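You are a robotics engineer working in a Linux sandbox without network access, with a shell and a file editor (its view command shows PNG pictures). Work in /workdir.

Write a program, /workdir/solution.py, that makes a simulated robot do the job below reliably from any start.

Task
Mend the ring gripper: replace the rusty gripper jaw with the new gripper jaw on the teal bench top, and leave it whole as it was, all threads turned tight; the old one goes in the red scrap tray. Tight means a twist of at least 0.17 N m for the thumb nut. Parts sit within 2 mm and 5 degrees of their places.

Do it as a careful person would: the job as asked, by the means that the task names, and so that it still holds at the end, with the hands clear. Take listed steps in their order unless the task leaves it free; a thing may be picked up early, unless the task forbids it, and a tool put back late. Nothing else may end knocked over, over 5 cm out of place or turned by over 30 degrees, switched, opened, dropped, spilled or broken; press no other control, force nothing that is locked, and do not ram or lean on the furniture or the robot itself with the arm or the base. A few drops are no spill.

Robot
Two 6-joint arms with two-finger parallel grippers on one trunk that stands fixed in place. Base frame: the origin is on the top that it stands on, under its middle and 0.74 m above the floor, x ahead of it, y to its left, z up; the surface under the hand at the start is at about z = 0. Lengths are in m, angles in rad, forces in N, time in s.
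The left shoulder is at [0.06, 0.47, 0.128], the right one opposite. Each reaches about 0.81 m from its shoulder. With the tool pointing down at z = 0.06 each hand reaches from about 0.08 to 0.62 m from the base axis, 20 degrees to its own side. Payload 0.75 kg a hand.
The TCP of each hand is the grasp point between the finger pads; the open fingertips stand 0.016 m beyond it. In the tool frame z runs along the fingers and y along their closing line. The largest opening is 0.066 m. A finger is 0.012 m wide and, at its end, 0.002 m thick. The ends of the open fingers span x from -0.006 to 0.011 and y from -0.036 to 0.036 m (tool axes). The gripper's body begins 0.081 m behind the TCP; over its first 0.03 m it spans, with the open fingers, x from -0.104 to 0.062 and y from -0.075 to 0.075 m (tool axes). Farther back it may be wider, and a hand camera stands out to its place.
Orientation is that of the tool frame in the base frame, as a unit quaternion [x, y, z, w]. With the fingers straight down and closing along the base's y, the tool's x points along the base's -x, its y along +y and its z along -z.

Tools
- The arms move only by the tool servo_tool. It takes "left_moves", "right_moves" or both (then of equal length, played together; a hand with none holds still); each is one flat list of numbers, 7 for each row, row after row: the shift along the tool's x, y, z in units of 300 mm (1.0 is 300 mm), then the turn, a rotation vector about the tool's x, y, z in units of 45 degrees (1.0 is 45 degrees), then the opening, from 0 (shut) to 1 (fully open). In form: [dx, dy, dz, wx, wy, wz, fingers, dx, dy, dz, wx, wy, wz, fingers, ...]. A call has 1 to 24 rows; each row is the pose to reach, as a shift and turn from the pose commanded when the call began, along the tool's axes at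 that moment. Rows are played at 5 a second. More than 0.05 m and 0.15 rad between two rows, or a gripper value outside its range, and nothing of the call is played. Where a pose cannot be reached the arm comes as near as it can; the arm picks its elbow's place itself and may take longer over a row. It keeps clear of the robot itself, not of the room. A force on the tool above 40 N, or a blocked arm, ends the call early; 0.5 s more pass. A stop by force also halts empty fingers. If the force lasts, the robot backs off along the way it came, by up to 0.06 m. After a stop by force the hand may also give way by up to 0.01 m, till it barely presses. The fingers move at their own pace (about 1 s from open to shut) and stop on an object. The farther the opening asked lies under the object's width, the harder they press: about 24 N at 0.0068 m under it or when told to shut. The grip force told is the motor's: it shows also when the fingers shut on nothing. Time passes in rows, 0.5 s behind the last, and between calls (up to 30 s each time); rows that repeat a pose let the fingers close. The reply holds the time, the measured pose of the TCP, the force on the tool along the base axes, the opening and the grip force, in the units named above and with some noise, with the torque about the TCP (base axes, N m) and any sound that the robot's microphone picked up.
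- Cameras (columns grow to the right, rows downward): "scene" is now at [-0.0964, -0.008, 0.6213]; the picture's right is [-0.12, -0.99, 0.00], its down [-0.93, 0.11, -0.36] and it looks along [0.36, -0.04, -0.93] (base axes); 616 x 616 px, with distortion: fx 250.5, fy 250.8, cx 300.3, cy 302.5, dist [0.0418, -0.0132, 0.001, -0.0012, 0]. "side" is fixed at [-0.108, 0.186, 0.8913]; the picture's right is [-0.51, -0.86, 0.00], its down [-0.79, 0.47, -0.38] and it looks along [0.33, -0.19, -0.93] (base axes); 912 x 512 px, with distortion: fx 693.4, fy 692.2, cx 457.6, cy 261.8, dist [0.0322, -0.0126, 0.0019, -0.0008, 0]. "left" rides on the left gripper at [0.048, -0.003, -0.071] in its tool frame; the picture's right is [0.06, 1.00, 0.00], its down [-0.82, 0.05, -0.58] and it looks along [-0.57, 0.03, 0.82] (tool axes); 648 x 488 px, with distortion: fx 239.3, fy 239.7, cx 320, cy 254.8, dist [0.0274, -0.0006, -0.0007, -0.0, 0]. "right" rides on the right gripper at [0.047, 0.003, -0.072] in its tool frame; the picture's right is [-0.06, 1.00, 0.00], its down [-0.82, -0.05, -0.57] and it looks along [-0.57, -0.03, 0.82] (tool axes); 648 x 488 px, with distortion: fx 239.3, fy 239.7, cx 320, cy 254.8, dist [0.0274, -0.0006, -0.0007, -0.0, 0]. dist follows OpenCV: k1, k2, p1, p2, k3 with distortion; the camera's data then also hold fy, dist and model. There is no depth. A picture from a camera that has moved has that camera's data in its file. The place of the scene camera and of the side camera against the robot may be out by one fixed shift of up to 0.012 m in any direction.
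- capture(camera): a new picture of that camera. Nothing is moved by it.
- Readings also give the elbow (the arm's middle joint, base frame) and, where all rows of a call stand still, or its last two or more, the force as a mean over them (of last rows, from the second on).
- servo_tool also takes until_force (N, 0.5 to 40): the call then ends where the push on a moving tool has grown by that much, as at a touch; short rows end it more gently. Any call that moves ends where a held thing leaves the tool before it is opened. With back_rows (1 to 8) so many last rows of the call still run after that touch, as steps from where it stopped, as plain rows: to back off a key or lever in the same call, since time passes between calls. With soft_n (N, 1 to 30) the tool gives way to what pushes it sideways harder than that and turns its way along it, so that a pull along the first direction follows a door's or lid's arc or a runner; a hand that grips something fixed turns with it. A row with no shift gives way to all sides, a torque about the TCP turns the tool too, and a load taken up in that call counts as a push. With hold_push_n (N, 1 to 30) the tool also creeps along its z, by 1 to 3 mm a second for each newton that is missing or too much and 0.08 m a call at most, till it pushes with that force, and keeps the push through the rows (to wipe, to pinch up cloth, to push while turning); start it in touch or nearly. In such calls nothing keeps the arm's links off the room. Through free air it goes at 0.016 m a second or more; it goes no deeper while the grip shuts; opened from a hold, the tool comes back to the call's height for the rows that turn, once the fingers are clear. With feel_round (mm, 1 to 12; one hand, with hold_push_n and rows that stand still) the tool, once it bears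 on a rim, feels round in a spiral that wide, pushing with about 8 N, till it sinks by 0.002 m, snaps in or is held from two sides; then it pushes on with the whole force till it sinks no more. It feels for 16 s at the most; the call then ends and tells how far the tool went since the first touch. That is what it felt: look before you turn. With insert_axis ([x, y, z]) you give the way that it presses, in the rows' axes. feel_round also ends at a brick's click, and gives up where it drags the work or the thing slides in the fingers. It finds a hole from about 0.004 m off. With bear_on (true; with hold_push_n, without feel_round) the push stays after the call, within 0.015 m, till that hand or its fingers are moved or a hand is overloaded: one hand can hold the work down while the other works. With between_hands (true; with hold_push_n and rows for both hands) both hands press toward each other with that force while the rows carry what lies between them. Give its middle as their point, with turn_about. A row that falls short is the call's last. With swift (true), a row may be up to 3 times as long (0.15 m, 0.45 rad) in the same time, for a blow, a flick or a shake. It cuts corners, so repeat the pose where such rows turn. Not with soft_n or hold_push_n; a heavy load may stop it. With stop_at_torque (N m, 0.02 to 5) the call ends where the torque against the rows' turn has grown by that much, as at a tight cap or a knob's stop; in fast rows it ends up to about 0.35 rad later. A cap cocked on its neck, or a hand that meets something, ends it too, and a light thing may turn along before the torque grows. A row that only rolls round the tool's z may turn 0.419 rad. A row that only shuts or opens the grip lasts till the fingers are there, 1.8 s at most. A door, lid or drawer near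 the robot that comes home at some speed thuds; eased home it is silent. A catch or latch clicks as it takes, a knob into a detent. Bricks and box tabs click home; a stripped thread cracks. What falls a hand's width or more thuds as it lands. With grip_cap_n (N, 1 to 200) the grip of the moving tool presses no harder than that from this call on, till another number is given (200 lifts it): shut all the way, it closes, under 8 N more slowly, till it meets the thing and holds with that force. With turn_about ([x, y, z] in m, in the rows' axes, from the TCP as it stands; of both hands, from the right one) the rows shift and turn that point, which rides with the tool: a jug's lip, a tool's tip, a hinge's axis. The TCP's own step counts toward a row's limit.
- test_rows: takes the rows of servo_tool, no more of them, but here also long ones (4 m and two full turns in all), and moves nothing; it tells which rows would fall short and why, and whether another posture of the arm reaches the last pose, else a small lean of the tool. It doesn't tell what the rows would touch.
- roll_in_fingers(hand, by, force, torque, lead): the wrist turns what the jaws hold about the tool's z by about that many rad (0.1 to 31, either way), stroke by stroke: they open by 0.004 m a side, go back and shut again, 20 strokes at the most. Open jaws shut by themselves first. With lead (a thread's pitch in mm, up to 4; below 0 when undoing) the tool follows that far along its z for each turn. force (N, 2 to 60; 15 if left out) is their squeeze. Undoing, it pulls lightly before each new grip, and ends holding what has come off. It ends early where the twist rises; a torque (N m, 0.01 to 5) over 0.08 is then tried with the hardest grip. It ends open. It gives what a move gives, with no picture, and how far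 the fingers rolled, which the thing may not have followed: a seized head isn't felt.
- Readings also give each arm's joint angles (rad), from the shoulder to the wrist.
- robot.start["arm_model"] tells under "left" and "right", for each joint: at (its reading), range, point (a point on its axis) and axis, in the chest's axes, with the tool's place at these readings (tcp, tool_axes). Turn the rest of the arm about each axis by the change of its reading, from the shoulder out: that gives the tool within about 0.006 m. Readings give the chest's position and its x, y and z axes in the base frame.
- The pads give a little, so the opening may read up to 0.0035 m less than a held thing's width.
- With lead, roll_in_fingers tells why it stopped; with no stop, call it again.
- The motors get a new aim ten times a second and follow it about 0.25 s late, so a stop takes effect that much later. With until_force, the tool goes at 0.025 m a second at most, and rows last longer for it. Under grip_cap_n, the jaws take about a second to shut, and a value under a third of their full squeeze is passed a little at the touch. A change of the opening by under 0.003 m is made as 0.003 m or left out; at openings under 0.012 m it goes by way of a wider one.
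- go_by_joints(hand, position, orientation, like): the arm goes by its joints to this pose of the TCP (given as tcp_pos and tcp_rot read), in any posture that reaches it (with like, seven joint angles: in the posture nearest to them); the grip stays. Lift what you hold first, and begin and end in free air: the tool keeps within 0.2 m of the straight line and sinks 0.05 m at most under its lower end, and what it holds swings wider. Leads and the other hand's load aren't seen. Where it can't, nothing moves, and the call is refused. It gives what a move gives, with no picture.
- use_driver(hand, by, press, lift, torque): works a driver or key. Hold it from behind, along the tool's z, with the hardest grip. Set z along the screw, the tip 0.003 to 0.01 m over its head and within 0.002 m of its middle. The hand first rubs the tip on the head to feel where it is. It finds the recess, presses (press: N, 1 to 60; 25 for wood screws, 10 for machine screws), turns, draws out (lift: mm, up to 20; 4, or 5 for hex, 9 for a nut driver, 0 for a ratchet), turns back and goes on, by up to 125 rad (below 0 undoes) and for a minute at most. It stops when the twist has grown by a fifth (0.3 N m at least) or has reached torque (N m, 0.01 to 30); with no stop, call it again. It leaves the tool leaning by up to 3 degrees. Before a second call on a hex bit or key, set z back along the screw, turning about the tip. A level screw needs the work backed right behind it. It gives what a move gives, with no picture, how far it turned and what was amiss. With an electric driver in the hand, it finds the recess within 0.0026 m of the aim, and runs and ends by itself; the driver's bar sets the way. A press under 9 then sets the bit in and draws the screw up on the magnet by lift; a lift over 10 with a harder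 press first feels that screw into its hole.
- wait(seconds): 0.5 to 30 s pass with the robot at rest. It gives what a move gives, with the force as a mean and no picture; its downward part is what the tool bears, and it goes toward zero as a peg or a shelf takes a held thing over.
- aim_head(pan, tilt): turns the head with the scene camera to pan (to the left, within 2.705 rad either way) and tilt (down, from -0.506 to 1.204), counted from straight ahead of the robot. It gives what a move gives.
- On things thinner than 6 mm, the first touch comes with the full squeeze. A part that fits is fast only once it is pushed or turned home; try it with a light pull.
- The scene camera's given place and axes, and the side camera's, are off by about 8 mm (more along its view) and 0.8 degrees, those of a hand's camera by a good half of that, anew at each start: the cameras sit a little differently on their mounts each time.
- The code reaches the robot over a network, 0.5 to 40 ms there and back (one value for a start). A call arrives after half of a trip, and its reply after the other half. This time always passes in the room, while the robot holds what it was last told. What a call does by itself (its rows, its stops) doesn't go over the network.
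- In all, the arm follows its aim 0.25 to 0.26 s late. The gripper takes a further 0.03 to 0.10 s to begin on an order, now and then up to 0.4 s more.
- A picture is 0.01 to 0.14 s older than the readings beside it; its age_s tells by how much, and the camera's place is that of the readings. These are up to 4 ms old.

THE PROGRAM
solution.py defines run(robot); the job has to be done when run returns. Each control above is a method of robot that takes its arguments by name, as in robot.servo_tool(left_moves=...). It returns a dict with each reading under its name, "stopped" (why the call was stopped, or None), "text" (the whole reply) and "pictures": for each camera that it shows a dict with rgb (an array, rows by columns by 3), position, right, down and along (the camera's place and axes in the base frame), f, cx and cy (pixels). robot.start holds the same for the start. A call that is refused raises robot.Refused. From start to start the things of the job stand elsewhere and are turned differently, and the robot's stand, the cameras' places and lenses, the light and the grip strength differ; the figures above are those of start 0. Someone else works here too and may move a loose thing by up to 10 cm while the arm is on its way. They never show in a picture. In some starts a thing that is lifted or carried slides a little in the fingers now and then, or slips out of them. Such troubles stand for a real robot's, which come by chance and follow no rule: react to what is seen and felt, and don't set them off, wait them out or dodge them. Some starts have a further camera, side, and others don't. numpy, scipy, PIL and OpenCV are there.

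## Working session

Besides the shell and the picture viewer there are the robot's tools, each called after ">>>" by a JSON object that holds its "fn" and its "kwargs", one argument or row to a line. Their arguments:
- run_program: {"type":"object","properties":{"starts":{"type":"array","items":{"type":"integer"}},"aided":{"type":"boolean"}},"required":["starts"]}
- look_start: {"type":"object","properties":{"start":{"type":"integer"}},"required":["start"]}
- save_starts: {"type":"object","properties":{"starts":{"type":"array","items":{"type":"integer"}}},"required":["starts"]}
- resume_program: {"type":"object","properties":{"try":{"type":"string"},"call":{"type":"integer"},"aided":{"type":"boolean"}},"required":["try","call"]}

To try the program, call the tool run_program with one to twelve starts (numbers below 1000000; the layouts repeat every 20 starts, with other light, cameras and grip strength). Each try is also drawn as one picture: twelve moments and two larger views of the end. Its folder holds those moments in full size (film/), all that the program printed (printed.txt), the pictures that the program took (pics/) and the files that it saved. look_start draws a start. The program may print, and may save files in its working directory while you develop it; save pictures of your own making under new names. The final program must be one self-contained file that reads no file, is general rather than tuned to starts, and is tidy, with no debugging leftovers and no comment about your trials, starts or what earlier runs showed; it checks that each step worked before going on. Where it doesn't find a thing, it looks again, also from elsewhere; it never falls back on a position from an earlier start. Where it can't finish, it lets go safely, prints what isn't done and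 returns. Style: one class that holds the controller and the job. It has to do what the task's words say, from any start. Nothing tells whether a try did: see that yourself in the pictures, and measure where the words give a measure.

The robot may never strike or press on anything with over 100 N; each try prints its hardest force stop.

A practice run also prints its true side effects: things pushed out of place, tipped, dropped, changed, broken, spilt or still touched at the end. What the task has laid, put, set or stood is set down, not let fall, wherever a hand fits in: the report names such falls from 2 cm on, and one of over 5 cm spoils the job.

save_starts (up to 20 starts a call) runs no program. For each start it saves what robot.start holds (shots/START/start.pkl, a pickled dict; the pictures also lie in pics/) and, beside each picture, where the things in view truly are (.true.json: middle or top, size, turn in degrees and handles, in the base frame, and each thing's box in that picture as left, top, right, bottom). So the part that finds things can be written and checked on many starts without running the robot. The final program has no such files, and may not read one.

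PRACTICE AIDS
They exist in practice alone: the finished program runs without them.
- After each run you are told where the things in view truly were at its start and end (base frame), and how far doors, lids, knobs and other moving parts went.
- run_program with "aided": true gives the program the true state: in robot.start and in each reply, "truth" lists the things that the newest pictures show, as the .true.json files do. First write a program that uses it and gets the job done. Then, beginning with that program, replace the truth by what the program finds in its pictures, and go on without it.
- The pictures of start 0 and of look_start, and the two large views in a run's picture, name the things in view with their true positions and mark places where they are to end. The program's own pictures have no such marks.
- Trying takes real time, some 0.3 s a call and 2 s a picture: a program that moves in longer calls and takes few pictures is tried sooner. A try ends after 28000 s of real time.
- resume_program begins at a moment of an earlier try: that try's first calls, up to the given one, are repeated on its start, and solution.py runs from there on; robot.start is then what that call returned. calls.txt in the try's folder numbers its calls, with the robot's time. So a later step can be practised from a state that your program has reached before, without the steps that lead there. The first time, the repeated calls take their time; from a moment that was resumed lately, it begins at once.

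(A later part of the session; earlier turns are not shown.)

```bash
cd /workdir && cat part3.py && sed -n 1,330p part4.py
```

```text
# ---- Arm kinematics ---------------------------------------------------------------------------
def forward(arm, angles):
    """Tool pose that the motors report at these angles, and its derivative by them."""
    pose, axes, points = np.eye(4), [], []
    for axis, point, change in zip(arm.axes, arm.points, angles - arm.rest_angles):
        axes.append(pose[:3, :3] @ axis)
        points.append(placed(pose, point))
        joint = frame(turn=axis * change)
        joint[:3, 3] = point - joint[:3, :3] @ point
        pose = pose @ joint
    pose = pose @ arm.rest_pose
    return pose, np.vstack([np.cross(axes, pose[:3, 3] - np.array(points)).T, np.transpose(axes)])


def inverse(arm, goal, angles):
    """Angles near the given ones at which the motors report goal, or None."""
    angles = np.array(angles, float)
    for _ in range(30):
        pose, slope = forward(arm, angles)
        miss = gap(pose, goal)
        if np.abs(miss).max() < 2e-5:
            return angles
        step = np.linalg.solve(slope.T @ slope + 1e-6 * np.eye(6), slope.T @ miss)
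        angles += step * min(1.0, 0.4 / np.abs(step).max())
    return None


def true_tool(arm, angles):
    """Where the tool really is at these joint readings, by what has been learnt about the arm."""
    return arm.shift @ arm.base @ forward(arm, angles + arm.offsets)[0]


def angles_for(arm, goal, spare=0.03):
    """Joint readings that put the tool truly at goal, elbow up and this far within the limits, or None."""
    goal = inv(arm.shift @ arm.base) @ goal
    angles = arm.rest_angles.copy()
    ahead, aim = arm.rest_pose[:2, 3] - arm.points[0, :2], goal[:2, 3] - arm.points[0, :2]
    angles[0] += arm.axes[0, 2] * wrapped(np.arctan2(aim[1], aim[0]) - np.arctan2(ahead[1], ahead[0]))
    angles[1:5] = 0.4, 1.3, 0.0, 1.45
    pose, slope = forward(arm, angles)
    angles[5] += slope[5, 5] * wrapped(np.arctan2(goal[1, 1], goal[0, 1]) - np.arctan2(pose[1, 1], pose[0, 1]))
    angles = inverse(arm, goal, angles)
    if angles is None:
        return None
    angles = wrapped(angles - arm.offsets)
    within = (angles > arm.limits[:, 0] + spare).all() and (angles < arm.limits[:, 1] - spare).all()
    return angles if within and abs(angles[3]) < 1.3 and angles[4] > 0.3 else None


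def straight_path(arm, angles, goal):
    """Joint angles along which the tool goes in a straight line to goal, or None."""
    end = angles_for(arm, goal)
    if end is None:
        return None
    start, path = true_tool(arm, angles)[:3, 3], []
    count = int(max(norm(goal[:3, 3] - start) / (25 * MM), np.abs(end - angles).max() / 0.3))
    for part in np.arange(1, count + 1) / (count + 1):
        between = angles + (end - angles) * part
        pose = true_tool(arm, between)
        pose[:3, 3] = start + (goal[:3, 3] - start) * part
        straight = inverse(arm, inv(arm.shift @ arm.base) @ pose, between + arm.offsets)
        path.append(between if straight is None else straight - arm.offsets)
    return path + [end]


def slope_at(arm, point=(0, 0, 0)):
    """How a point of the tool shifts and turns with each joint."""
    slope = np.kron(np.eye(2), arm.base[:3, :3]) @ forward(arm, arm.angles + arm.offsets)[1]
    slope[:3] += np.cross(slope[3:].T, true_tool(arm, arm.angles)[:3, :3] @ point).T
    return slope


def fine_step(arm, miss, tolerance, point):
    """The joint step that best makes up for a miss; joints scatter, so it uses only those that help more than that."""
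    slope, miss = slope_at(arm, point) / tolerance[:, None], miss / tolerance
    scatter = norm(slope, axis=0) * JERK
    options = []
    for chosen in map(list, itertools.product((False, True), repeat=6)):
        if any(chosen):
            step = np.zeros(6)
            step[chosen] = np.linalg.lstsq(slope[:, chosen], miss, rcond=None)[0]
            options.append((norm(miss - slope @ step) ** 2 + norm(scatter[chosen]) ** 2, step))
    return min(options, key=lambda option: option[0])[1]


def hand_balls(opening, load=None):
    """Balls (place in the tool's frame, radius) that stand for the hand and for what it holds."""
    finger = FINGER_BALLS + (0, opening / 2, 0, 0)
    corners = placed(load.held, load.kind.form.corners) if load else np.zeros((0, 3))
    return np.vstack([HAND_BALLS, finger, finger * (1, -1, 1, 1), np.c_[corners, np.zeros(len(corners))]])


def room(tool, balls, solids):
    """How far the balls keep from the solids [(shape, pose)]."""
    return min((distance_to(form, placed(inv(pose) @ tool, balls[:, :3])) - balls[:, 3]).min() for form, pose in solids)


def raised(tool, balls, level):
    """The tool pose lifted till all the balls are above level."""
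    return lifted(tool, max(0, level - (placed(tool, balls[:, :3])[:, 2] - balls[:, 3]).min()))


class RingGripperRepair:
    """The controller of both arms and the job they do."""

    def __init__(self, robot):
        self.robot = robot
        self.arms = [self.make_arm(hand) for hand in HANDS]
        self.read(robot.start)
        for arm in self.arms:
            arm.aim = arm.angles
        self.fixture, self.scene_mount, self.bare = SAME, SAME, None
        self.furniture = MAST + [(SHOULDER, standing(*arm.points[0, :2])) for arm in self.arms]
        self.nuts = [thing(f'thumb nut {i + 1}', NUT, 'brass', standing(*stud, NUT_SEAT)) for i, stud in enumerate(STUDS)]
        self.ring = thing('guard ring', RING, 'orange', standing(0, 0, RING_SEAT))
        self.cover = thing('jaw cover', COVER, 'steel', standing(0, 0, COVER_SEAT))
        self.jaws = [thing('jaw', JAW, 'steel', standing(0, 0, JAW_SEAT, slot) @ frame((JAW_RADIUS, 0, 0))) for slot in SLOTS]
        self.rusty_jaw, self.new_jaw = None, thing('new jaw', JAW, 'steel')
        self.tray = thing('scrap tray', TRAY, 'red')
        self.things = [*self.nuts, self.ring, self.cover, *self.jaws, self.new_jaw, self.tray]

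    # ---- The job --------------------------------------------------------------------------------
    def run(self):
        steps = [('find the ring gripper', self.prepare)]
        steps += [(f'take off the {part.name}', partial(self.take_off, part)) for part in (*self.nuts, self.ring, self.cover)]
        steps += [('find the rusty jaw', self.find_rust), ('put the rusty jaw in the tray', self.scrap)]
        steps += [(f'fit the {part.name}', partial(self.fit, part)) for part in (self.new_jaw, self.cover, self.ring)]
        steps += [(f'screw on the {nut.name}', partial(self.screw_on, nut)) for nut in self.nuts]
        steps += [('check the ring gripper', self.check_whole)]
        while steps and self.attempt(*steps[0]):
            steps.pop(0)
        self.attempt('get the hands clear', self.finish)
        print('Not done: ' + '; '.join(name for name, _ in steps) if steps else 'The ring gripper is mended.')

    def attempt(self, name, step, tries=10):
        for _ in range(tries):
            try:
                self.loosen_empty_hand()
                step()
                return True
            except (Trouble, self.robot.Refused) as trouble:
                print(f'Trying to {name}: {trouble}')
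        return False

    def prepare(self):
        for self.arm in self.arms:
            self.go(self.parking())
        self.survey()
        self.arm = min(self.arms, key=lambda arm: norm(arm.points[0, :2] - self.fixture[:2, 3]))
        self.use(self.arm)

    def take_off(self, part):
        if part.state == 'lost':
            self.find(part)
        if part.kind is NUT and part.state in ('home', 'threaded'):
            self.unscrew(part)
        if part.state != 'held' and centre_of(part.kind.form, part.pose)[2] > 45 * MM:
            self.fetch(part)
        if part.state == 'held':
            self.put_aside(part)

    def find_rust(self):
        for turn in (0, 90 * DEG, -90 * DEG):
            view = self.visit(self.fixture[:3, 3] + (0, 0, COVER_SEAT), turn)
            rust = tinted(view, 'rust')
            shares = [rust[covered(view, [(JAW.form, jaw.pose)]) & ~view.blind].sum() for jaw in self.jaws]
            if view.located and max(shares) > 150 + 3 * sorted(shares)[1]:
                self.rusty_jaw = self.jaws[int(np.argmax(shares))]
                self.rusty_jaw.name, self.rusty_jaw.tint = 'rusty jaw', 'rust'
                self.new_jaw.seat = self.rusty_jaw.seat
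                return
        raise Trouble('no jaw looks rustier than the others')

    def scrap(self):
        jaw, tray = self.rusty_jaw, self.tray
        for part in (tray, jaw):
            if part.state == 'lost':
                self.find(part)
        if not self.in_tray(jaw) or jaw.fallen and self.ways(jaw, JAW.grips + JAW.pinches, [jaw.pose], 1 * MM):
            goal = self.bring(jaw, [standing(*placed(tray.pose, (x * MM, 0, 0))[:2], TRAY_FLOOR, yaw)
                                    for x in (0, 25, -25) for yaw in np.arange(8) * TURN / 8])
            self.travel(lifted(goal, HOVER) @ inv(jaw.held))
            self.confirm(self.look(), tray)
            self.set_down(goal)
            self.leave(jaw)
        view = self.visit(tray.pose[:3, 3])
        self.confirm(view, tray)
        self.confirm(view, jaw)
        if not self.in_tray(jaw):
            raise Trouble('the rusty jaw is not in the tray')

    def in_tray(self, part):
        place = placed(inv(self.tray.pose), centre_of(part.kind.form, part.pose))
        return part.state == 'loose' and (np.abs(place) < np.array([60, 45, 36]) * MM).all()

    def fit(self, part):
        seat = self.fixture @ part.seat
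        self.bring(part, [seat])
        self.insert(part, seat)
        self.set_down(seat)
        self.look()
        if part.pose[2, 3] > seat[2, 3] + 3 * MM:
            raise Trouble(f'the {part.name} sticks above its seat')
        self.leave(part)
        if not self.sits(part):
            raise Trouble(f'the {part.name} does not sit in its place')
        part.state, part.pose = 'home', seat

    def check_whole(self):
        unsure = [*self.nuts, self.ring]
        for turn in (0, 120 * DEG, -120 * DEG):
            view = self.visit(self.fixture[:3, 3] + (0, 0, NUT_GRIP), turn)
            unsure = [part for part in unsure if not (view.located and self.follow(view, part) and self.sits(part))]
            if not unsure:
                return
        raise Trouble(f'the {unsure[0].name} is not seen in its place')

    def finish(self):
        if self.arm.load:
            self.put_aside(self.arm.load)
        self.travel(self.parking())

    def sits(self, part):
        miss = gap(part.pose, self.fixture @ part.seat)
        return norm(miss[:3]) < 2 * MM and norm(miss[3:5 if part.kind is NUT else 6]) < 4 * DEG

    # ---- Nuts -----------------------------------------------------------------------------------
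    def unscrew(self, nut):
        """Turns a nut off, stroke by stroke, and ends holding it."""
        first, last = self.wrist_span(nut)
        left = THREAD - self.reach_nut(nut, first)
        for count in range(40):
            stroke, ahead = last - first, 1 * MM
            if count < 2:
                stroke, ahead = min(stroke, 0.8 * (count + 1)), 3 * MM
            elif left > 0.6 * stroke * PITCH / TURN:
                stroke = min(stroke, left / PITCH * TURN - stroke / 2)
            self.grip_nut(nut, first, ahead)
            self.roll(stroke)
            left -= stroke / TURN * PITCH
            nut.pose = lifted(self.fixture @ nut.seat, min(THREAD - left, THREAD))
            if left < 2 * PITCH and self.comes_off(nut):
                self.lift(nut)
                return
            self.let_go(NUT_OPENING)
            if left < -2 * PITCH:
                break
        raise Trouble(f'the {nut.name} does not come off')

    def screw_on(self, nut):
        if nut.state != 'threaded':
            self.bring(nut, [self.fixture @ nut.seat @ standing(0, 0, 0, yaw) for yaw in np.arange(12) * TURN / 12])
        first, last = self.wrist_span(nut)
        if nut.state == 'held':
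            self.start_thread(nut, first, last)
            left = THREAD - (last - first) / TURN * PITCH
        else:
            left = self.reach_nut(nut, last) - 0.6 * MM
        while left > -3 * PITCH:
            stroke = min(last - first, max(left, 0) / PITCH * TURN + 1.7)
            self.grip_nut(nut, last, 1 * MM)
            met_seat = self.roll(-stroke, stop_at_torque=SEATING_TORQUE)['stopped']
            self.let_go(NUT_OPENING)
            left -= stroke / TURN * PITCH
            if (met_seat or left < -1.5 * PITCH) and self.tighten(nut):
                self.leave(nut)
                nut.state = 'threaded'
                if not self.sits(nut):
                    raise Trouble(f'the {nut.name} is tight above its seat')
                nut.state, nut.pose = 'home', self.fixture @ nut.seat
                return
        raise Trouble(f'the {nut.name} does not get tight')

    def start_thread(self, nut, first, last):
        """Sets the held nut on its stud and turns it till a light pull no longer lifts it."""
        self.insert(nut, standing(*(self.fixture @ nut.seat)[:3, 3], last - heading(inv(nut.held))))
        self.roll(first - last)
        if self.comes_off(nut):
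            self.lift(nut)
            self.put_aside(nut)
            raise Trouble(f'the thread of the {nut.name} did not take')
        self.let_go(NUT_OPENING)
        nut.state = 'threaded'

    def tighten(self, nut):
        """Quick, short strokes that end with the fingers slipping; tells whether the nut stood up to them."""
        yaw, torques = heading(self.tool()) + 0.4, []
        for _ in range(6):
            self.grip_nut(nut, yaw, 3 * MM)
            torques.append(self.roll(-0.4)[self.arm.hand + '_wrist_torque'][2])
            self.let_go(NUT_OPENING)
        return np.mean(torques[2:]) > TIGHT_TORQUE

    def wrist_span(self, nut):
        """The first and last heading of the longest turn that the hand has room for over a nut's stud."""
        place, step = np.r_[(self.fixture @ nut.seat)[:2, 3], NUT_GRIP], TURN / 36
        free = [self.access(self.arm, pointing_down(place, i * step), hand_balls(NUT_OPENING), nut) > MARGIN for i in range(36)]
        runs = [(len(list(itertools.takewhile(bool, np.roll(free, -i)))), i) for i in range(36)]
        length, start = max(runs)
        if length < 10:
            raise Trouble(f'there is no room to turn the {nut.name}')
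        return start * step, (start + length - 1) * step

    def over_nut(self, nut, yaw, ahead):
        return pointing_down(np.r_[(self.fixture @ nut.seat)[:2, 3], NUT_GRIP], yaw) @ frame((-ahead, 0, 0))

    def reach_nut(self, nut, yaw):
        """Brings the open fingers down round a nut on its stud; returns how high it stands over its seat."""
        tool = self.over_nut(nut, yaw, 1 * MM)
        self.set_fingers(NUT_OPENING)
        self.travel(lifted(tool, 35 * MM))
        self.confirm(self.look(), nut)
        if not self.over_seat(nut, nut.pose, 4 * MM):
            nut.state = 'loose'
            raise Trouble(f'the {nut.name} is not on its stud')
        seat = self.fixture @ nut.seat
        height = 0.0 if nut.state == 'home' else np.clip(nut.pose[2, 3] - seat[2, 3], 0, THREAD)
        nut.pose = lifted(seat, height)
        self.lower(tool)
        self.look()
        nut.state = 'threaded'
        return height

    def grip_nut(self, nut, yaw, ahead):
        arm, tool = self.arm, self.over_nut(nut, yaw, ahead)
        self.roll((angles_for(arm, tool)[5] - arm.angles[5]) * np.sign(slope_at(arm)[5, 5]))
        self.trim(tool, tolerances(0.9, 1.8, 1.2, 4))
        self.grip(nut, NUT.grips[0])

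    def comes_off(self, nut):
        """Pulls lightly at the gripped nut, and tells whether it follows."""
        before = self.tool()
        self.dip(self.arm.angles, -8 * MM)
        if self.tool()[2, 3] < before[2, 3] + 2 * MM:
            return False
        if nut.state != 'held':
            nut.pose = lifted(self.fixture @ nut.seat, THREAD)
            self.take(nut, before)
        return True

    # ---- Handling parts -------------------------------------------------------------------------
    def bring(self, part, goals):
        """Gets a part into a hand that can take it to one of the goals, if need be by way of the bench."""
        wanted = self.ways(part, part.kind.grips, goals[:1] if part.kind is NUT else goals, MARGIN)
        for _ in range(6):
            if part.state != 'held':
                self.fetch(part, wanted)
            balls = hand_balls(part.hold.opening, part)
            for goal in goals if self.well_held(part) else ():
                if self.access(self.arm, goal @ inv(part.held), balls, part) > MARGIN / 2:
                    return goal
            self.put_aside(part, wanted)
        raise Trouble(f'no grip takes the {part.name} to its place')

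    def well_held(self, part):
        miss = gap(part.held, inv(part.hold.pose))
        if part.kind is NUT:
            straight = norm(miss[:2]) < 2.5 * MM and norm(part.held[:2, 2]) < 4 * DEG
        else:
            straight = norm(miss[:2]) < 6 * MM and norm(miss[3:]) < 12 * DEG
        return part.hold.rank == 0 and straight and abs(miss[2]) < 7 * MM

    def gripping(self, part, pose, hold):
        """The tool pose of a hold on a part, with the finger tips kept off what the part lies on."""
        floor = placed(pose, part.kind.form.corners)[:, 2].min()
        return raised(pose @ hold.pose, hand_balls(hold.opening), floor + 1.5 * MM)

    def ways(self, part, holds, poses, margin):
        """The pairs of arm and hold that keep this margin at one of these poses of a part; the best come first."""
        ways = []
        for arm, hold in itertools.product(self.arms, holds):
            spare, tool = max(((self.access(arm, tool, hand_balls(hold.opening), part), tool) for tool in
                               (self.gripping(part, pose, hold) for pose in poses)), key=lambda one: one[0])
            if spare > margin:
                wound = angles_for(arm, tool)[5] * arm.axes[5, 2] * (part.kind is NUT)
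                stretch = max(norm(tool[:2, 3] - arm.points[0, :2]) - np.mean(REACH), 0)
                ease = min(spare, 2 * MARGIN) + (3 * (arm is self.arm) + wound) * MM - stretch / 10
                ways.append(Record(arm=arm, hold=hold, order=(spare < 1 * MM, hold.rank, -ease)))
        return sorted(ways, key=lambda way: way.order)

    def fetch(self, part, wanted=()):
        """Picks a part up, in one of the wanted ways if it can, and in another way after each miss."""
        if part.state == 'lost':
            self.find(part)
        ways = self.ways(part, part.kind.grips + part.kind.pinches, [part.pose], -2.5 * MM)
        if not ways:
            part.state = 'lost' if part.state == 'loose' else part.state
            raise Trouble(f'no hand gets at the {part.name}')
        useful = lambda way: any(way.arm is one.arm and way.hold is one.hold for one in wanted)
        ways.sort(key=lambda way: (way.order[0], not useful(way), useful(way) and way.arm is not wanted[0].arm))
        way = ways[part.misses // 2 % len(ways)]
        hold, part.misses = way.hold, part.misses + 1
        self.use(way.arm)
        self.set_fingers(hold.opening)
        self.travel(lifted(self.gripping(part, part.pose, hold), HOVER))
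        self.confirm(self.look(), part)
        if self.access(way.arm, self.gripping(part, part.pose, hold), hand_balls(hold.opening), part) < -3.5 * MM:
            raise Trouble(f'the {part.name} lies out of the reach of the fingers')
        self.lower(self.gripping(part, part.pose, hold))
        self.confirm(self.look(), part)
        self.trim(self.gripping(part, part.pose, hold), tolerances(0.7, 1.5, 1, 1.2))
        self.grip(part, hold)
        part.misses = 0
        if part.kind is not NUT or not self.over_seat(part, part.pose, 4 * MM):
            self.take(part, self.tool())
        elif not self.comes_off(part):
            part.state = 'threaded'
            raise Trouble(f'the {part.name} is still on its thread')
        self.lift(part)

    def grip(self, part, hold):
        self.set_fingers(0)
        if abs(self.arm.opening - hold.width) > 3 * MM:
            raise Trouble(f'the fingers did not shut on the {part.name}')
        part.hold = hold

    def take(self, part, tool):
        self.arm.load, part.state, part.held = part, 'held', inv(tool) @ part.pose

    def lift(self, part):
        self.go(lifted(self.tool(), 25 * MM), pace=5 * MM)
        self.look()

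    def put_aside(self, part, wanted=()):
        """Sets the held part down on a free piece of the bench, as upright as it can, and where it can be taken again."""
        arm, balls = self.arm, hand_balls(part.hold.opening + 12 * MM, part)
        places = self.free_places(part.kind.space, [arm] + [way.arm for way in wanted[:1]])
        poses = [self.laid(part, yaw) for yaw in heading(self.tool()) + np.arange(8) * TURN / 8]
        for margin, place in itertools.product((2 * MARGIN, MARGIN / 2), places):
            goals = [frame(place) @ pose for pose in poses]
            goals = [goal for goal in goals if self.access(arm, goal @ inv(part.held), balls, part) > margin]
```

```bash
cd /workdir && sed -n 330,620p part4.py
```

```text
            goals = [goal for goal in goals if self.access(arm, goal @ inv(part.held), balls, part) > margin]
            for goal in sorted(goals, key=lambda goal: abs(angles_for(arm, goal @ inv(part.held))[5] - arm.angles[5])):
                if self.can_retake(part, goal, wanted, margin):
                    self.travel(lifted(goal, HOVER) @ inv(part.held))
                    self.look()
                    self.set_down(goal)
                    self.leave(part)
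                    return
        raise Trouble(f'there is no room for the {part.name} on the bench')

    def laid(self, part, yaw):
        """The most upright pose in which the held part can be laid on the bench by a hand with about this heading."""
        pose = pointing_down((0, 0, 0), yaw) @ part.held
        tilts = [tilt for tilt in part.kind.tilts if abs(tilt - tilt_of(pose)) < LEAN] or [tilt_of(pose)]
        return grounded(part.kind.form, tipped(pose, tilts[0]))

    def can_retake(self, part, pose, wanted, margin):
        if tilt_of(pose) > SLANT:
            righting = [hold for hold in part.kind.pinches if hold.rank * DEG < tilt_of(pose) - SLANT]
            return bool(self.ways(part, righting, [pose], margin))
        return not wanted or any(self.access(way.arm, pose @ way.hold.pose, hand_balls(way.hold.opening), part) > margin
                                 for way in wanted)

    def set_down(self, goal):
        """Lowers the held part till it rests at goal."""
        self.lower(self.before_landing(goal, CLEAR + 1 * MM))
        self.land(self.arm.load.pose[2, 3] - goal[2, 3] + 2.5 * MM)

    def leave(self, part):
        """Lets go of a part, draws back and looks whether it has stayed."""
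        self.let_go(part.hold.opening + 10 * MM)
        part.state, part.fallen = 'loose', False
        self.go(lifted(self.tool(), 35 * MM), pace=12 * MM)
        self.confirm(self.look(), part)

    def insert(self, part, seat):
        """Feels the held part past the heights at which it may stick, measuring it anew before each touch."""
        self.travel(lifted(seat, 40 * MM) @ inv(part.held))
        self.look()
        for catch in part.kind.catches:
            goal = lifted(seat, catch)
            self.lower(self.before_landing(goal, CLEAR))
            for attempt in range(16):
                bias = 0.25 * MM * np.sqrt(max(attempt - 1, 0)) * np.array([np.cos(2.4 * attempt), np.sin(2.4 * attempt), 0])
                self.line_up(frame(bias) @ goal)
                if not self.well_held(part):
                    raise Trouble(f'the {part.name} has slid in the fingers')
                self.land(CLEAR + 3.5 * MM)
                if part.pose[2, 3] < goal[2, 3] - 1.6 * MM:
                    break
                self.dip(self.arm.angles, -CLEAR - 1 * MM)
            else:
                raise Trouble(f'the {part.name} does not go in')

    def line_up(self, goal):
        """Brings the held part to where a short landing takes it to goal."""
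        part = self.arm.load
        for _ in range(3):
            self.look()
            tool, point = self.before_landing(goal, CLEAR), part.held[:3, 3]
            if self.trim(tool, part.kind.tolerance, point, tries=0):
                return
            self.trim(tool, part.kind.tolerance, point)

    def before_landing(self, goal, height):
        """The tool pose from which the shoulder alone lowers the held part by height to goal."""
        held = self.arm.load.held
        way = slope_at(self.arm, held[:3, 3])[:, 1]
        return nudged(goal, way * height / way[2]) @ inv(held)

    # ---- Finding things -------------------------------------------------------------------------
    def survey(self):
        """Finds the ring gripper, the mast and the leaflet with the scene camera."""
        parts = self.assembly()
        for aim in (None, (0, 1.2), (0.7, 1.1), (-0.7, 1.1), (0, 0.8)):
            if aim:
                self.read(self.robot.aim_head(pan=aim[0], tilt=aim[1]))
            view = self.scene_view()
            guesses = [standing(*place[:2], 0, yaw) for place in patches(view, tinted(view, 'orange'), (15, 200), RING_SEAT)
                       for yaw in np.arange(36) * TURN / 36]
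            fit = best_fit(view, parts, guesses, spread((0.01, 0.01, 0.008), np.radians((0.8, 0.8, 8))), (), 8, 6)
            if fit.share > 0.62:
                break
        else:
            raise Trouble('the ring gripper is nowhere to be seen')
        given, level = view.pose, standing(*fit.pose[:2, 3], 0, yaw_of(fit.pose))
        view.pose = level @ inv(fit.pose) @ view.pose
        centring = inv(find_mast(view))
        view.pose, self.fixture = centring @ view.pose, centring @ level
        self.scene_mount = self.scene_mount @ inv(given) @ view.pose
        for part in self.things:
            if part.state == 'home':
                part.pose = self.fixture @ part.seat
        bench = shown(view, cv2.medianBlur(tinted(view, 'teal').astype(np.uint8), 5) > 0, BENCH_GRID)
        self.bare = cv2.distanceTransform(np.pad(bench, 1).astype(np.uint8), cv2.DIST_L2, 5)[1:-1, 1:-1] * 10 * MM
        self.discover(view, self.tray)
        leaflet = find_leaflet(view, covered(view, self.solids(), 3))
        self.furniture = self.furniture[:4] + ([] if leaflet is None else [(LEAFLET, leaflet)])

    def scene_view(self):
        view = make_view(self.robot.capture(camera='scene')['pictures']['scene'])
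        view.pose = view.pose @ self.scene_mount
        return view

    def free_places(self, space, arms):
        """Places of bare bench, this wide around; first those near the hand and in easy reach of the arms."""
        places = BENCH_GRID[::2, ::2][self.bare[::2, ::2] > space]
        for form, pose in self.solids(self.arm.load):
            places = places[distance_to(form, placed(inv(pose), places * (1, 1, 0) + (0, 0, pose[2, 3]))) > space]
        strain = np.array([np.abs(norm(places[:, :2] - arm.points[0, :2], axis=1) - np.mean(REACH)) for arm in arms])
        cost = sum(norm(places[:, :2] - pose[:2, 3], axis=1) for pose in (self.tool(), self.fixture))
        cost += 4 * np.maximum(strain - 60 * MM, 0).sum(0)
        return [places[i] for i in np.argsort(cost) if strain[:, i].max() < np.ptp(REACH) / 2]

    def find(self, part):
        """Looks for a thing where it was last, then where its colour shows, then all over the bench."""
        def places():
            if part.pose is not None:
                yield part.pose[:3, 3] * (1, 1, 0)
                yield from self.sightings(view, part)[:2] if view else ()
            if not self.arm.load:
                self.travel(self.parking())
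            yield from self.sightings(self.scene_view(), part)[:4]
            yield from placed(self.fixture, circle(0, 0, 0, 80 * MM, 6)[:, :3])
            yield from itertools.product((0.3, 0.12, -0.03), (0.3, 0.15, 0, -0.15, -0.3), (0,))

        part.state, view = 'lost', None
        for place in map(np.array, places()):
            if self.viewpoint(place):
                view = self.visit(place)
                if self.discover(view, part):
                    return
        raise Trouble(f'the {part.name} is nowhere to be seen')

    def viewpoint(self, place, turn=0.0):
        """An arm and a pose of its hand from which the camera sees place past the fingers, or None."""
        for arm in sorted(self.arms, key=lambda arm: arm is not self.arm)[:1 if self.arm.load else 2]:
            way, balls = place[:2] - arm.points[0, :2], hand_balls(FULL_OPENING, arm.load)
            yaws = np.arctan2(way[1], way[0]) + turn + np.radians([0, 45, -45, 90, -90, 135, -135, 180])
            for back, yaw in itertools.product((-0.02, 0.02) if arm.load else (0.02, -0.03, 0.09), yaws):
                tool = pointing_down(place, yaw) @ frame((back, 0, 0))
                tool = raised(tool, balls, max(self.level(), place[2] + HOVER))
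                eye, target = placed(inv(self.fixture), [placed(tool, arm.mount[:3, 3]), place + (0, 0, 10 * MM)])
                in_view = norm(target[:2]) < 60 * MM or not hidden(target[None], eye, BODY)[0]
                if in_view and self.access(arm, tool, balls, None) > 3 * MARGIN:
                    return arm, tool
        return None

    def visit(self, place, turn=0.0):
        found = self.viewpoint(place, turn)
        if not found:
            raise Trouble('no hand gets near enough for a look')
        self.use(found[0])
        self.travel(found[1])
        if not self.arm.load:
            self.set_fingers(FULL_OPENING)
        return self.look()

    def sightings(self, view, part):
        """Places where the view shows a patch of a thing's colour that is no other known thing."""
        alike = [(other.kind.form, other.pose) for other in self.things
                 if other is not part and other.state != 'lost' and (other.tint == part.tint or part.tint == 'steel')]
        alike += self.furniture + [(BODY, self.fixture)] * (part.tint == 'steel')
        return patches(view, tinted(view, part.tint) & ~covered(view, alike, 3), part.kind.area, 15 * MM)

    def discover(self, view, part):
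        """Fits a thing, in each way it can lie, to the patches of its colour and to where it was last."""
        kind, eye, others, places = part.kind, view.pose[:3, 3], self.solids(part), []
        rays = [(place - eye) / (place[2] - eye[2]) for place in self.sightings(view, part)[:3]]
        for floor in kind.floors:
            spots = [eye + ray * (floor + 15 * MM - eye[2]) for ray in rays]
            spots += [] if part.pose is None else [centre_of(kind.form, part.pose)]
            places += [(*spot[:2], floor) for spot in spots
                       if floor == 0 or room(frame((*spot[:2], floor)), np.zeros((1, 4)), others) < 15 * MM]
        yaw, fits = yaw_of(part.pose) if kind.holes else 0, []
        for poses in kind.rests:
            doubt = self.doubt_about(poses[0], 6 * MM, 8 * DEG)
            fit = best_fit(view, [(kind.form, SAME)], [standing(*place, yaw) @ pose for place in places for pose in poses],
                           doubt, others, 24)
            if fit.count and self.is_free(part, fit.pose):
                fits.append((fit, doubt))
        if not fits:
            return False
        fit, doubt = max(fits, key=lambda one: merit(one[0]))
        return self.accept(match_holes(view, kind.form, fit, doubt, others, 60 * DEG) if kind.holes else fit, part)

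    def follow(self, view, part):
        """Measures a thing that is about where it was."""
        form, others, doubt = part.kind.form, self.solids(part), self.doubt_about(part.pose, 3 * MM, 4 * DEG)
        fit = max(fit_pose(view, [(form, SAME)], part.pose, doubt, others),
                  best_fit(view, [(form, SAME)], [part.pose], doubt, others, 25), key=merit)
        if part.kind.holes:
            fit = match_holes(view, form, fit, doubt, others, 12 * DEG)
        return self.is_free(part, fit.pose) and self.accept(fit, part)

    def doubt_about(self, pose, shift, yaw):
        """What stands upright stands truly so; what has fallen over may lean on something."""
        tilt = 0.7 * DEG if min(tilt_of(pose), np.pi - tilt_of(pose)) < 3 * DEG else 4 * DEG
        return spread((shift, shift, 2 * MM), (tilt, tilt, yaw))

    def is_free(self, part, pose):
        """Tells that no other thing of the same kind is known to be at this pose."""
        form = part.kind.form
        return all(norm(centre_of(form, pose) - centre_of(form, other.pose)) > 12 * MM for other in self.things
                   if other.kind is part.kind and other is not part and other.state != 'lost')

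    def accept(self, fit, part):
        if fit.share < 0.55 or fit.count < 25:
            return False
        part.pose = fit.pose
        if part.state == 'lost':
            part.state = 'loose'
        return True

    def confirm(self, view, part):
        """Makes sure that a thing is still where the hand expects it."""
        if part.state == 'home':
            if not view.located:
                raise Trouble('the ring gripper does not show in the picture')
        elif not self.follow(view, part):
            part.state = 'lost'
            self.discover(view, part)
            raise Trouble(f'the {part.name} is not where it was')

    # ---- Room -----------------------------------------------------------------------------------
    def assembly(self):
        return [(BODY, SAME)] + [(part.kind.form, part.seat) for part in self.things if part.state == 'home']

    def solids(self, without=None):
        return [(BODY, self.fixture)] + [(part.kind.form, part.pose) for part in self.things
                                         if part is not without and part.state != 'lost']

    def level(self):
        """The height at which things can be carried over all that stands on the bench."""
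        return OVERHEAD + max(placed(pose, form.corners)[:, 2].max() for form, pose in self.solids(self.arm.load))

    def access(self, arm, tool, balls, part):
        """The room that an arm keeps, from all but the part it deals with, as it comes straight down to this pose."""
        if -tool[2, 2] < np.cos(LEAN) or abs(tool[2, 1]) > np.sin(SLANT) \
                or not REACH[0] < norm(tool[:2, 3] - arm.points[0, :2]) < REACH[1]:
            return -1.0
        top = raised(tool, balls, self.level())
        if angles_for(arm, tool, 0.1) is None or angles_for(arm, top, 0.1) is None:
            return -1.0
        made_for_it = part is None or self.over_seat(part, tool @ pointing_down((0, 0, 0), 0), 12 * MM)
        solids = self.furniture + ([] if made_for_it else self.solids(part))
        return min(room(lifted(tool, height), balls, solids) for height in np.linspace(0, top[2, 3] - tool[2, 3], 3))

    def over_seat(self, part, pose, distance):
        """Tells whether a pose is about upright and within this distance of the plumb line through the part's seat."""
        return part.seat is not None and tilt_of(pose) < 15 * DEG \
            and norm(pose[:2, 3] - (self.fixture @ part.seat)[:2, 3]) < distance

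    def parking(self):
        return pointing_down((0.24, 0.96 * self.arm.points[0, 1], 0.29), 0)

    # ---- Readings and calibration ---------------------------------------------------------------
    def make_arm(self, hand):
        start = self.robot.start
        model = start['arm_model'][hand]
        chest, tool = frame(start['chest position']), frame(model['tcp'])
        chest[:3, :3], tool[:3, :3] = np.transpose(start['chest axes']), np.transpose(model['tool_axes'])
        rest = frame((chest @ tool)[:3, 3], turn_of(chest @ tool))
        axes = np.array(model['axis'])[JOINTS] @ chest[:3, :3].T
        errors = np.r_[np.radians([1, 1, 1, 2.5, 2.5, 2.5]),                      # offsets of the joints,
                       np.array([8, 8, 2]) * MM, np.radians([0.2, 0.2, 1.5]),     # pose of the arm's base,
                       [0.7 * MM] * 3, [0.3 * DEG] * 3]                           # and of the camera on the hand
        return Record(hand=hand, axes=axes / norm(axes, axis=1, keepdims=True), rest_pose=rest,
                      points=placed(chest, np.array(model['point'])[JOINTS]), rest_angles=np.array(model['at'])[JOINTS],
                      limits=np.array(model['range'])[JOINTS], mount=inv(rest) @ make_view(start['pictures'][hand]).pose,
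                      offsets=np.zeros(6), base=SAME, shift=SAME, doubt=np.diag(errors ** 2), lessons=[], mount_known=False,
                      sag=np.zeros(6), friction=FRICTION, grip=1.0, load=None)

    def read(self, reply):
        for arm in self.arms:
            x, y, z, w = reply[arm.hand + '_tcp_rot']
            sine = norm((x, y, z))
            pose = frame(reply[arm.hand + '_tcp_pos'], np.array((x, y, z)) * 2 * np.arctan2(sine, w) / max(sine, 1e-9))
            encoders = np.array(reply[arm.hand + '_joint angles'])[JOINTS]
            angles = inverse(arm, pose, encoders)
            arm.angles = encoders if angles is None or np.abs(angles - encoders).max() > 0.03 else angles
            arm.opening = reply[arm.hand + '_width']
            if arm.load:
                arm.load.pose = true_tool(arm, arm.angles) @ arm.load.held
        return reply

    def tool(self):
        return true_tool(self.arm, self.arm.angles)

    def use(self, arm):
        """Makes arm the working one, parks the other, and calibrates it if that is still to do."""
```

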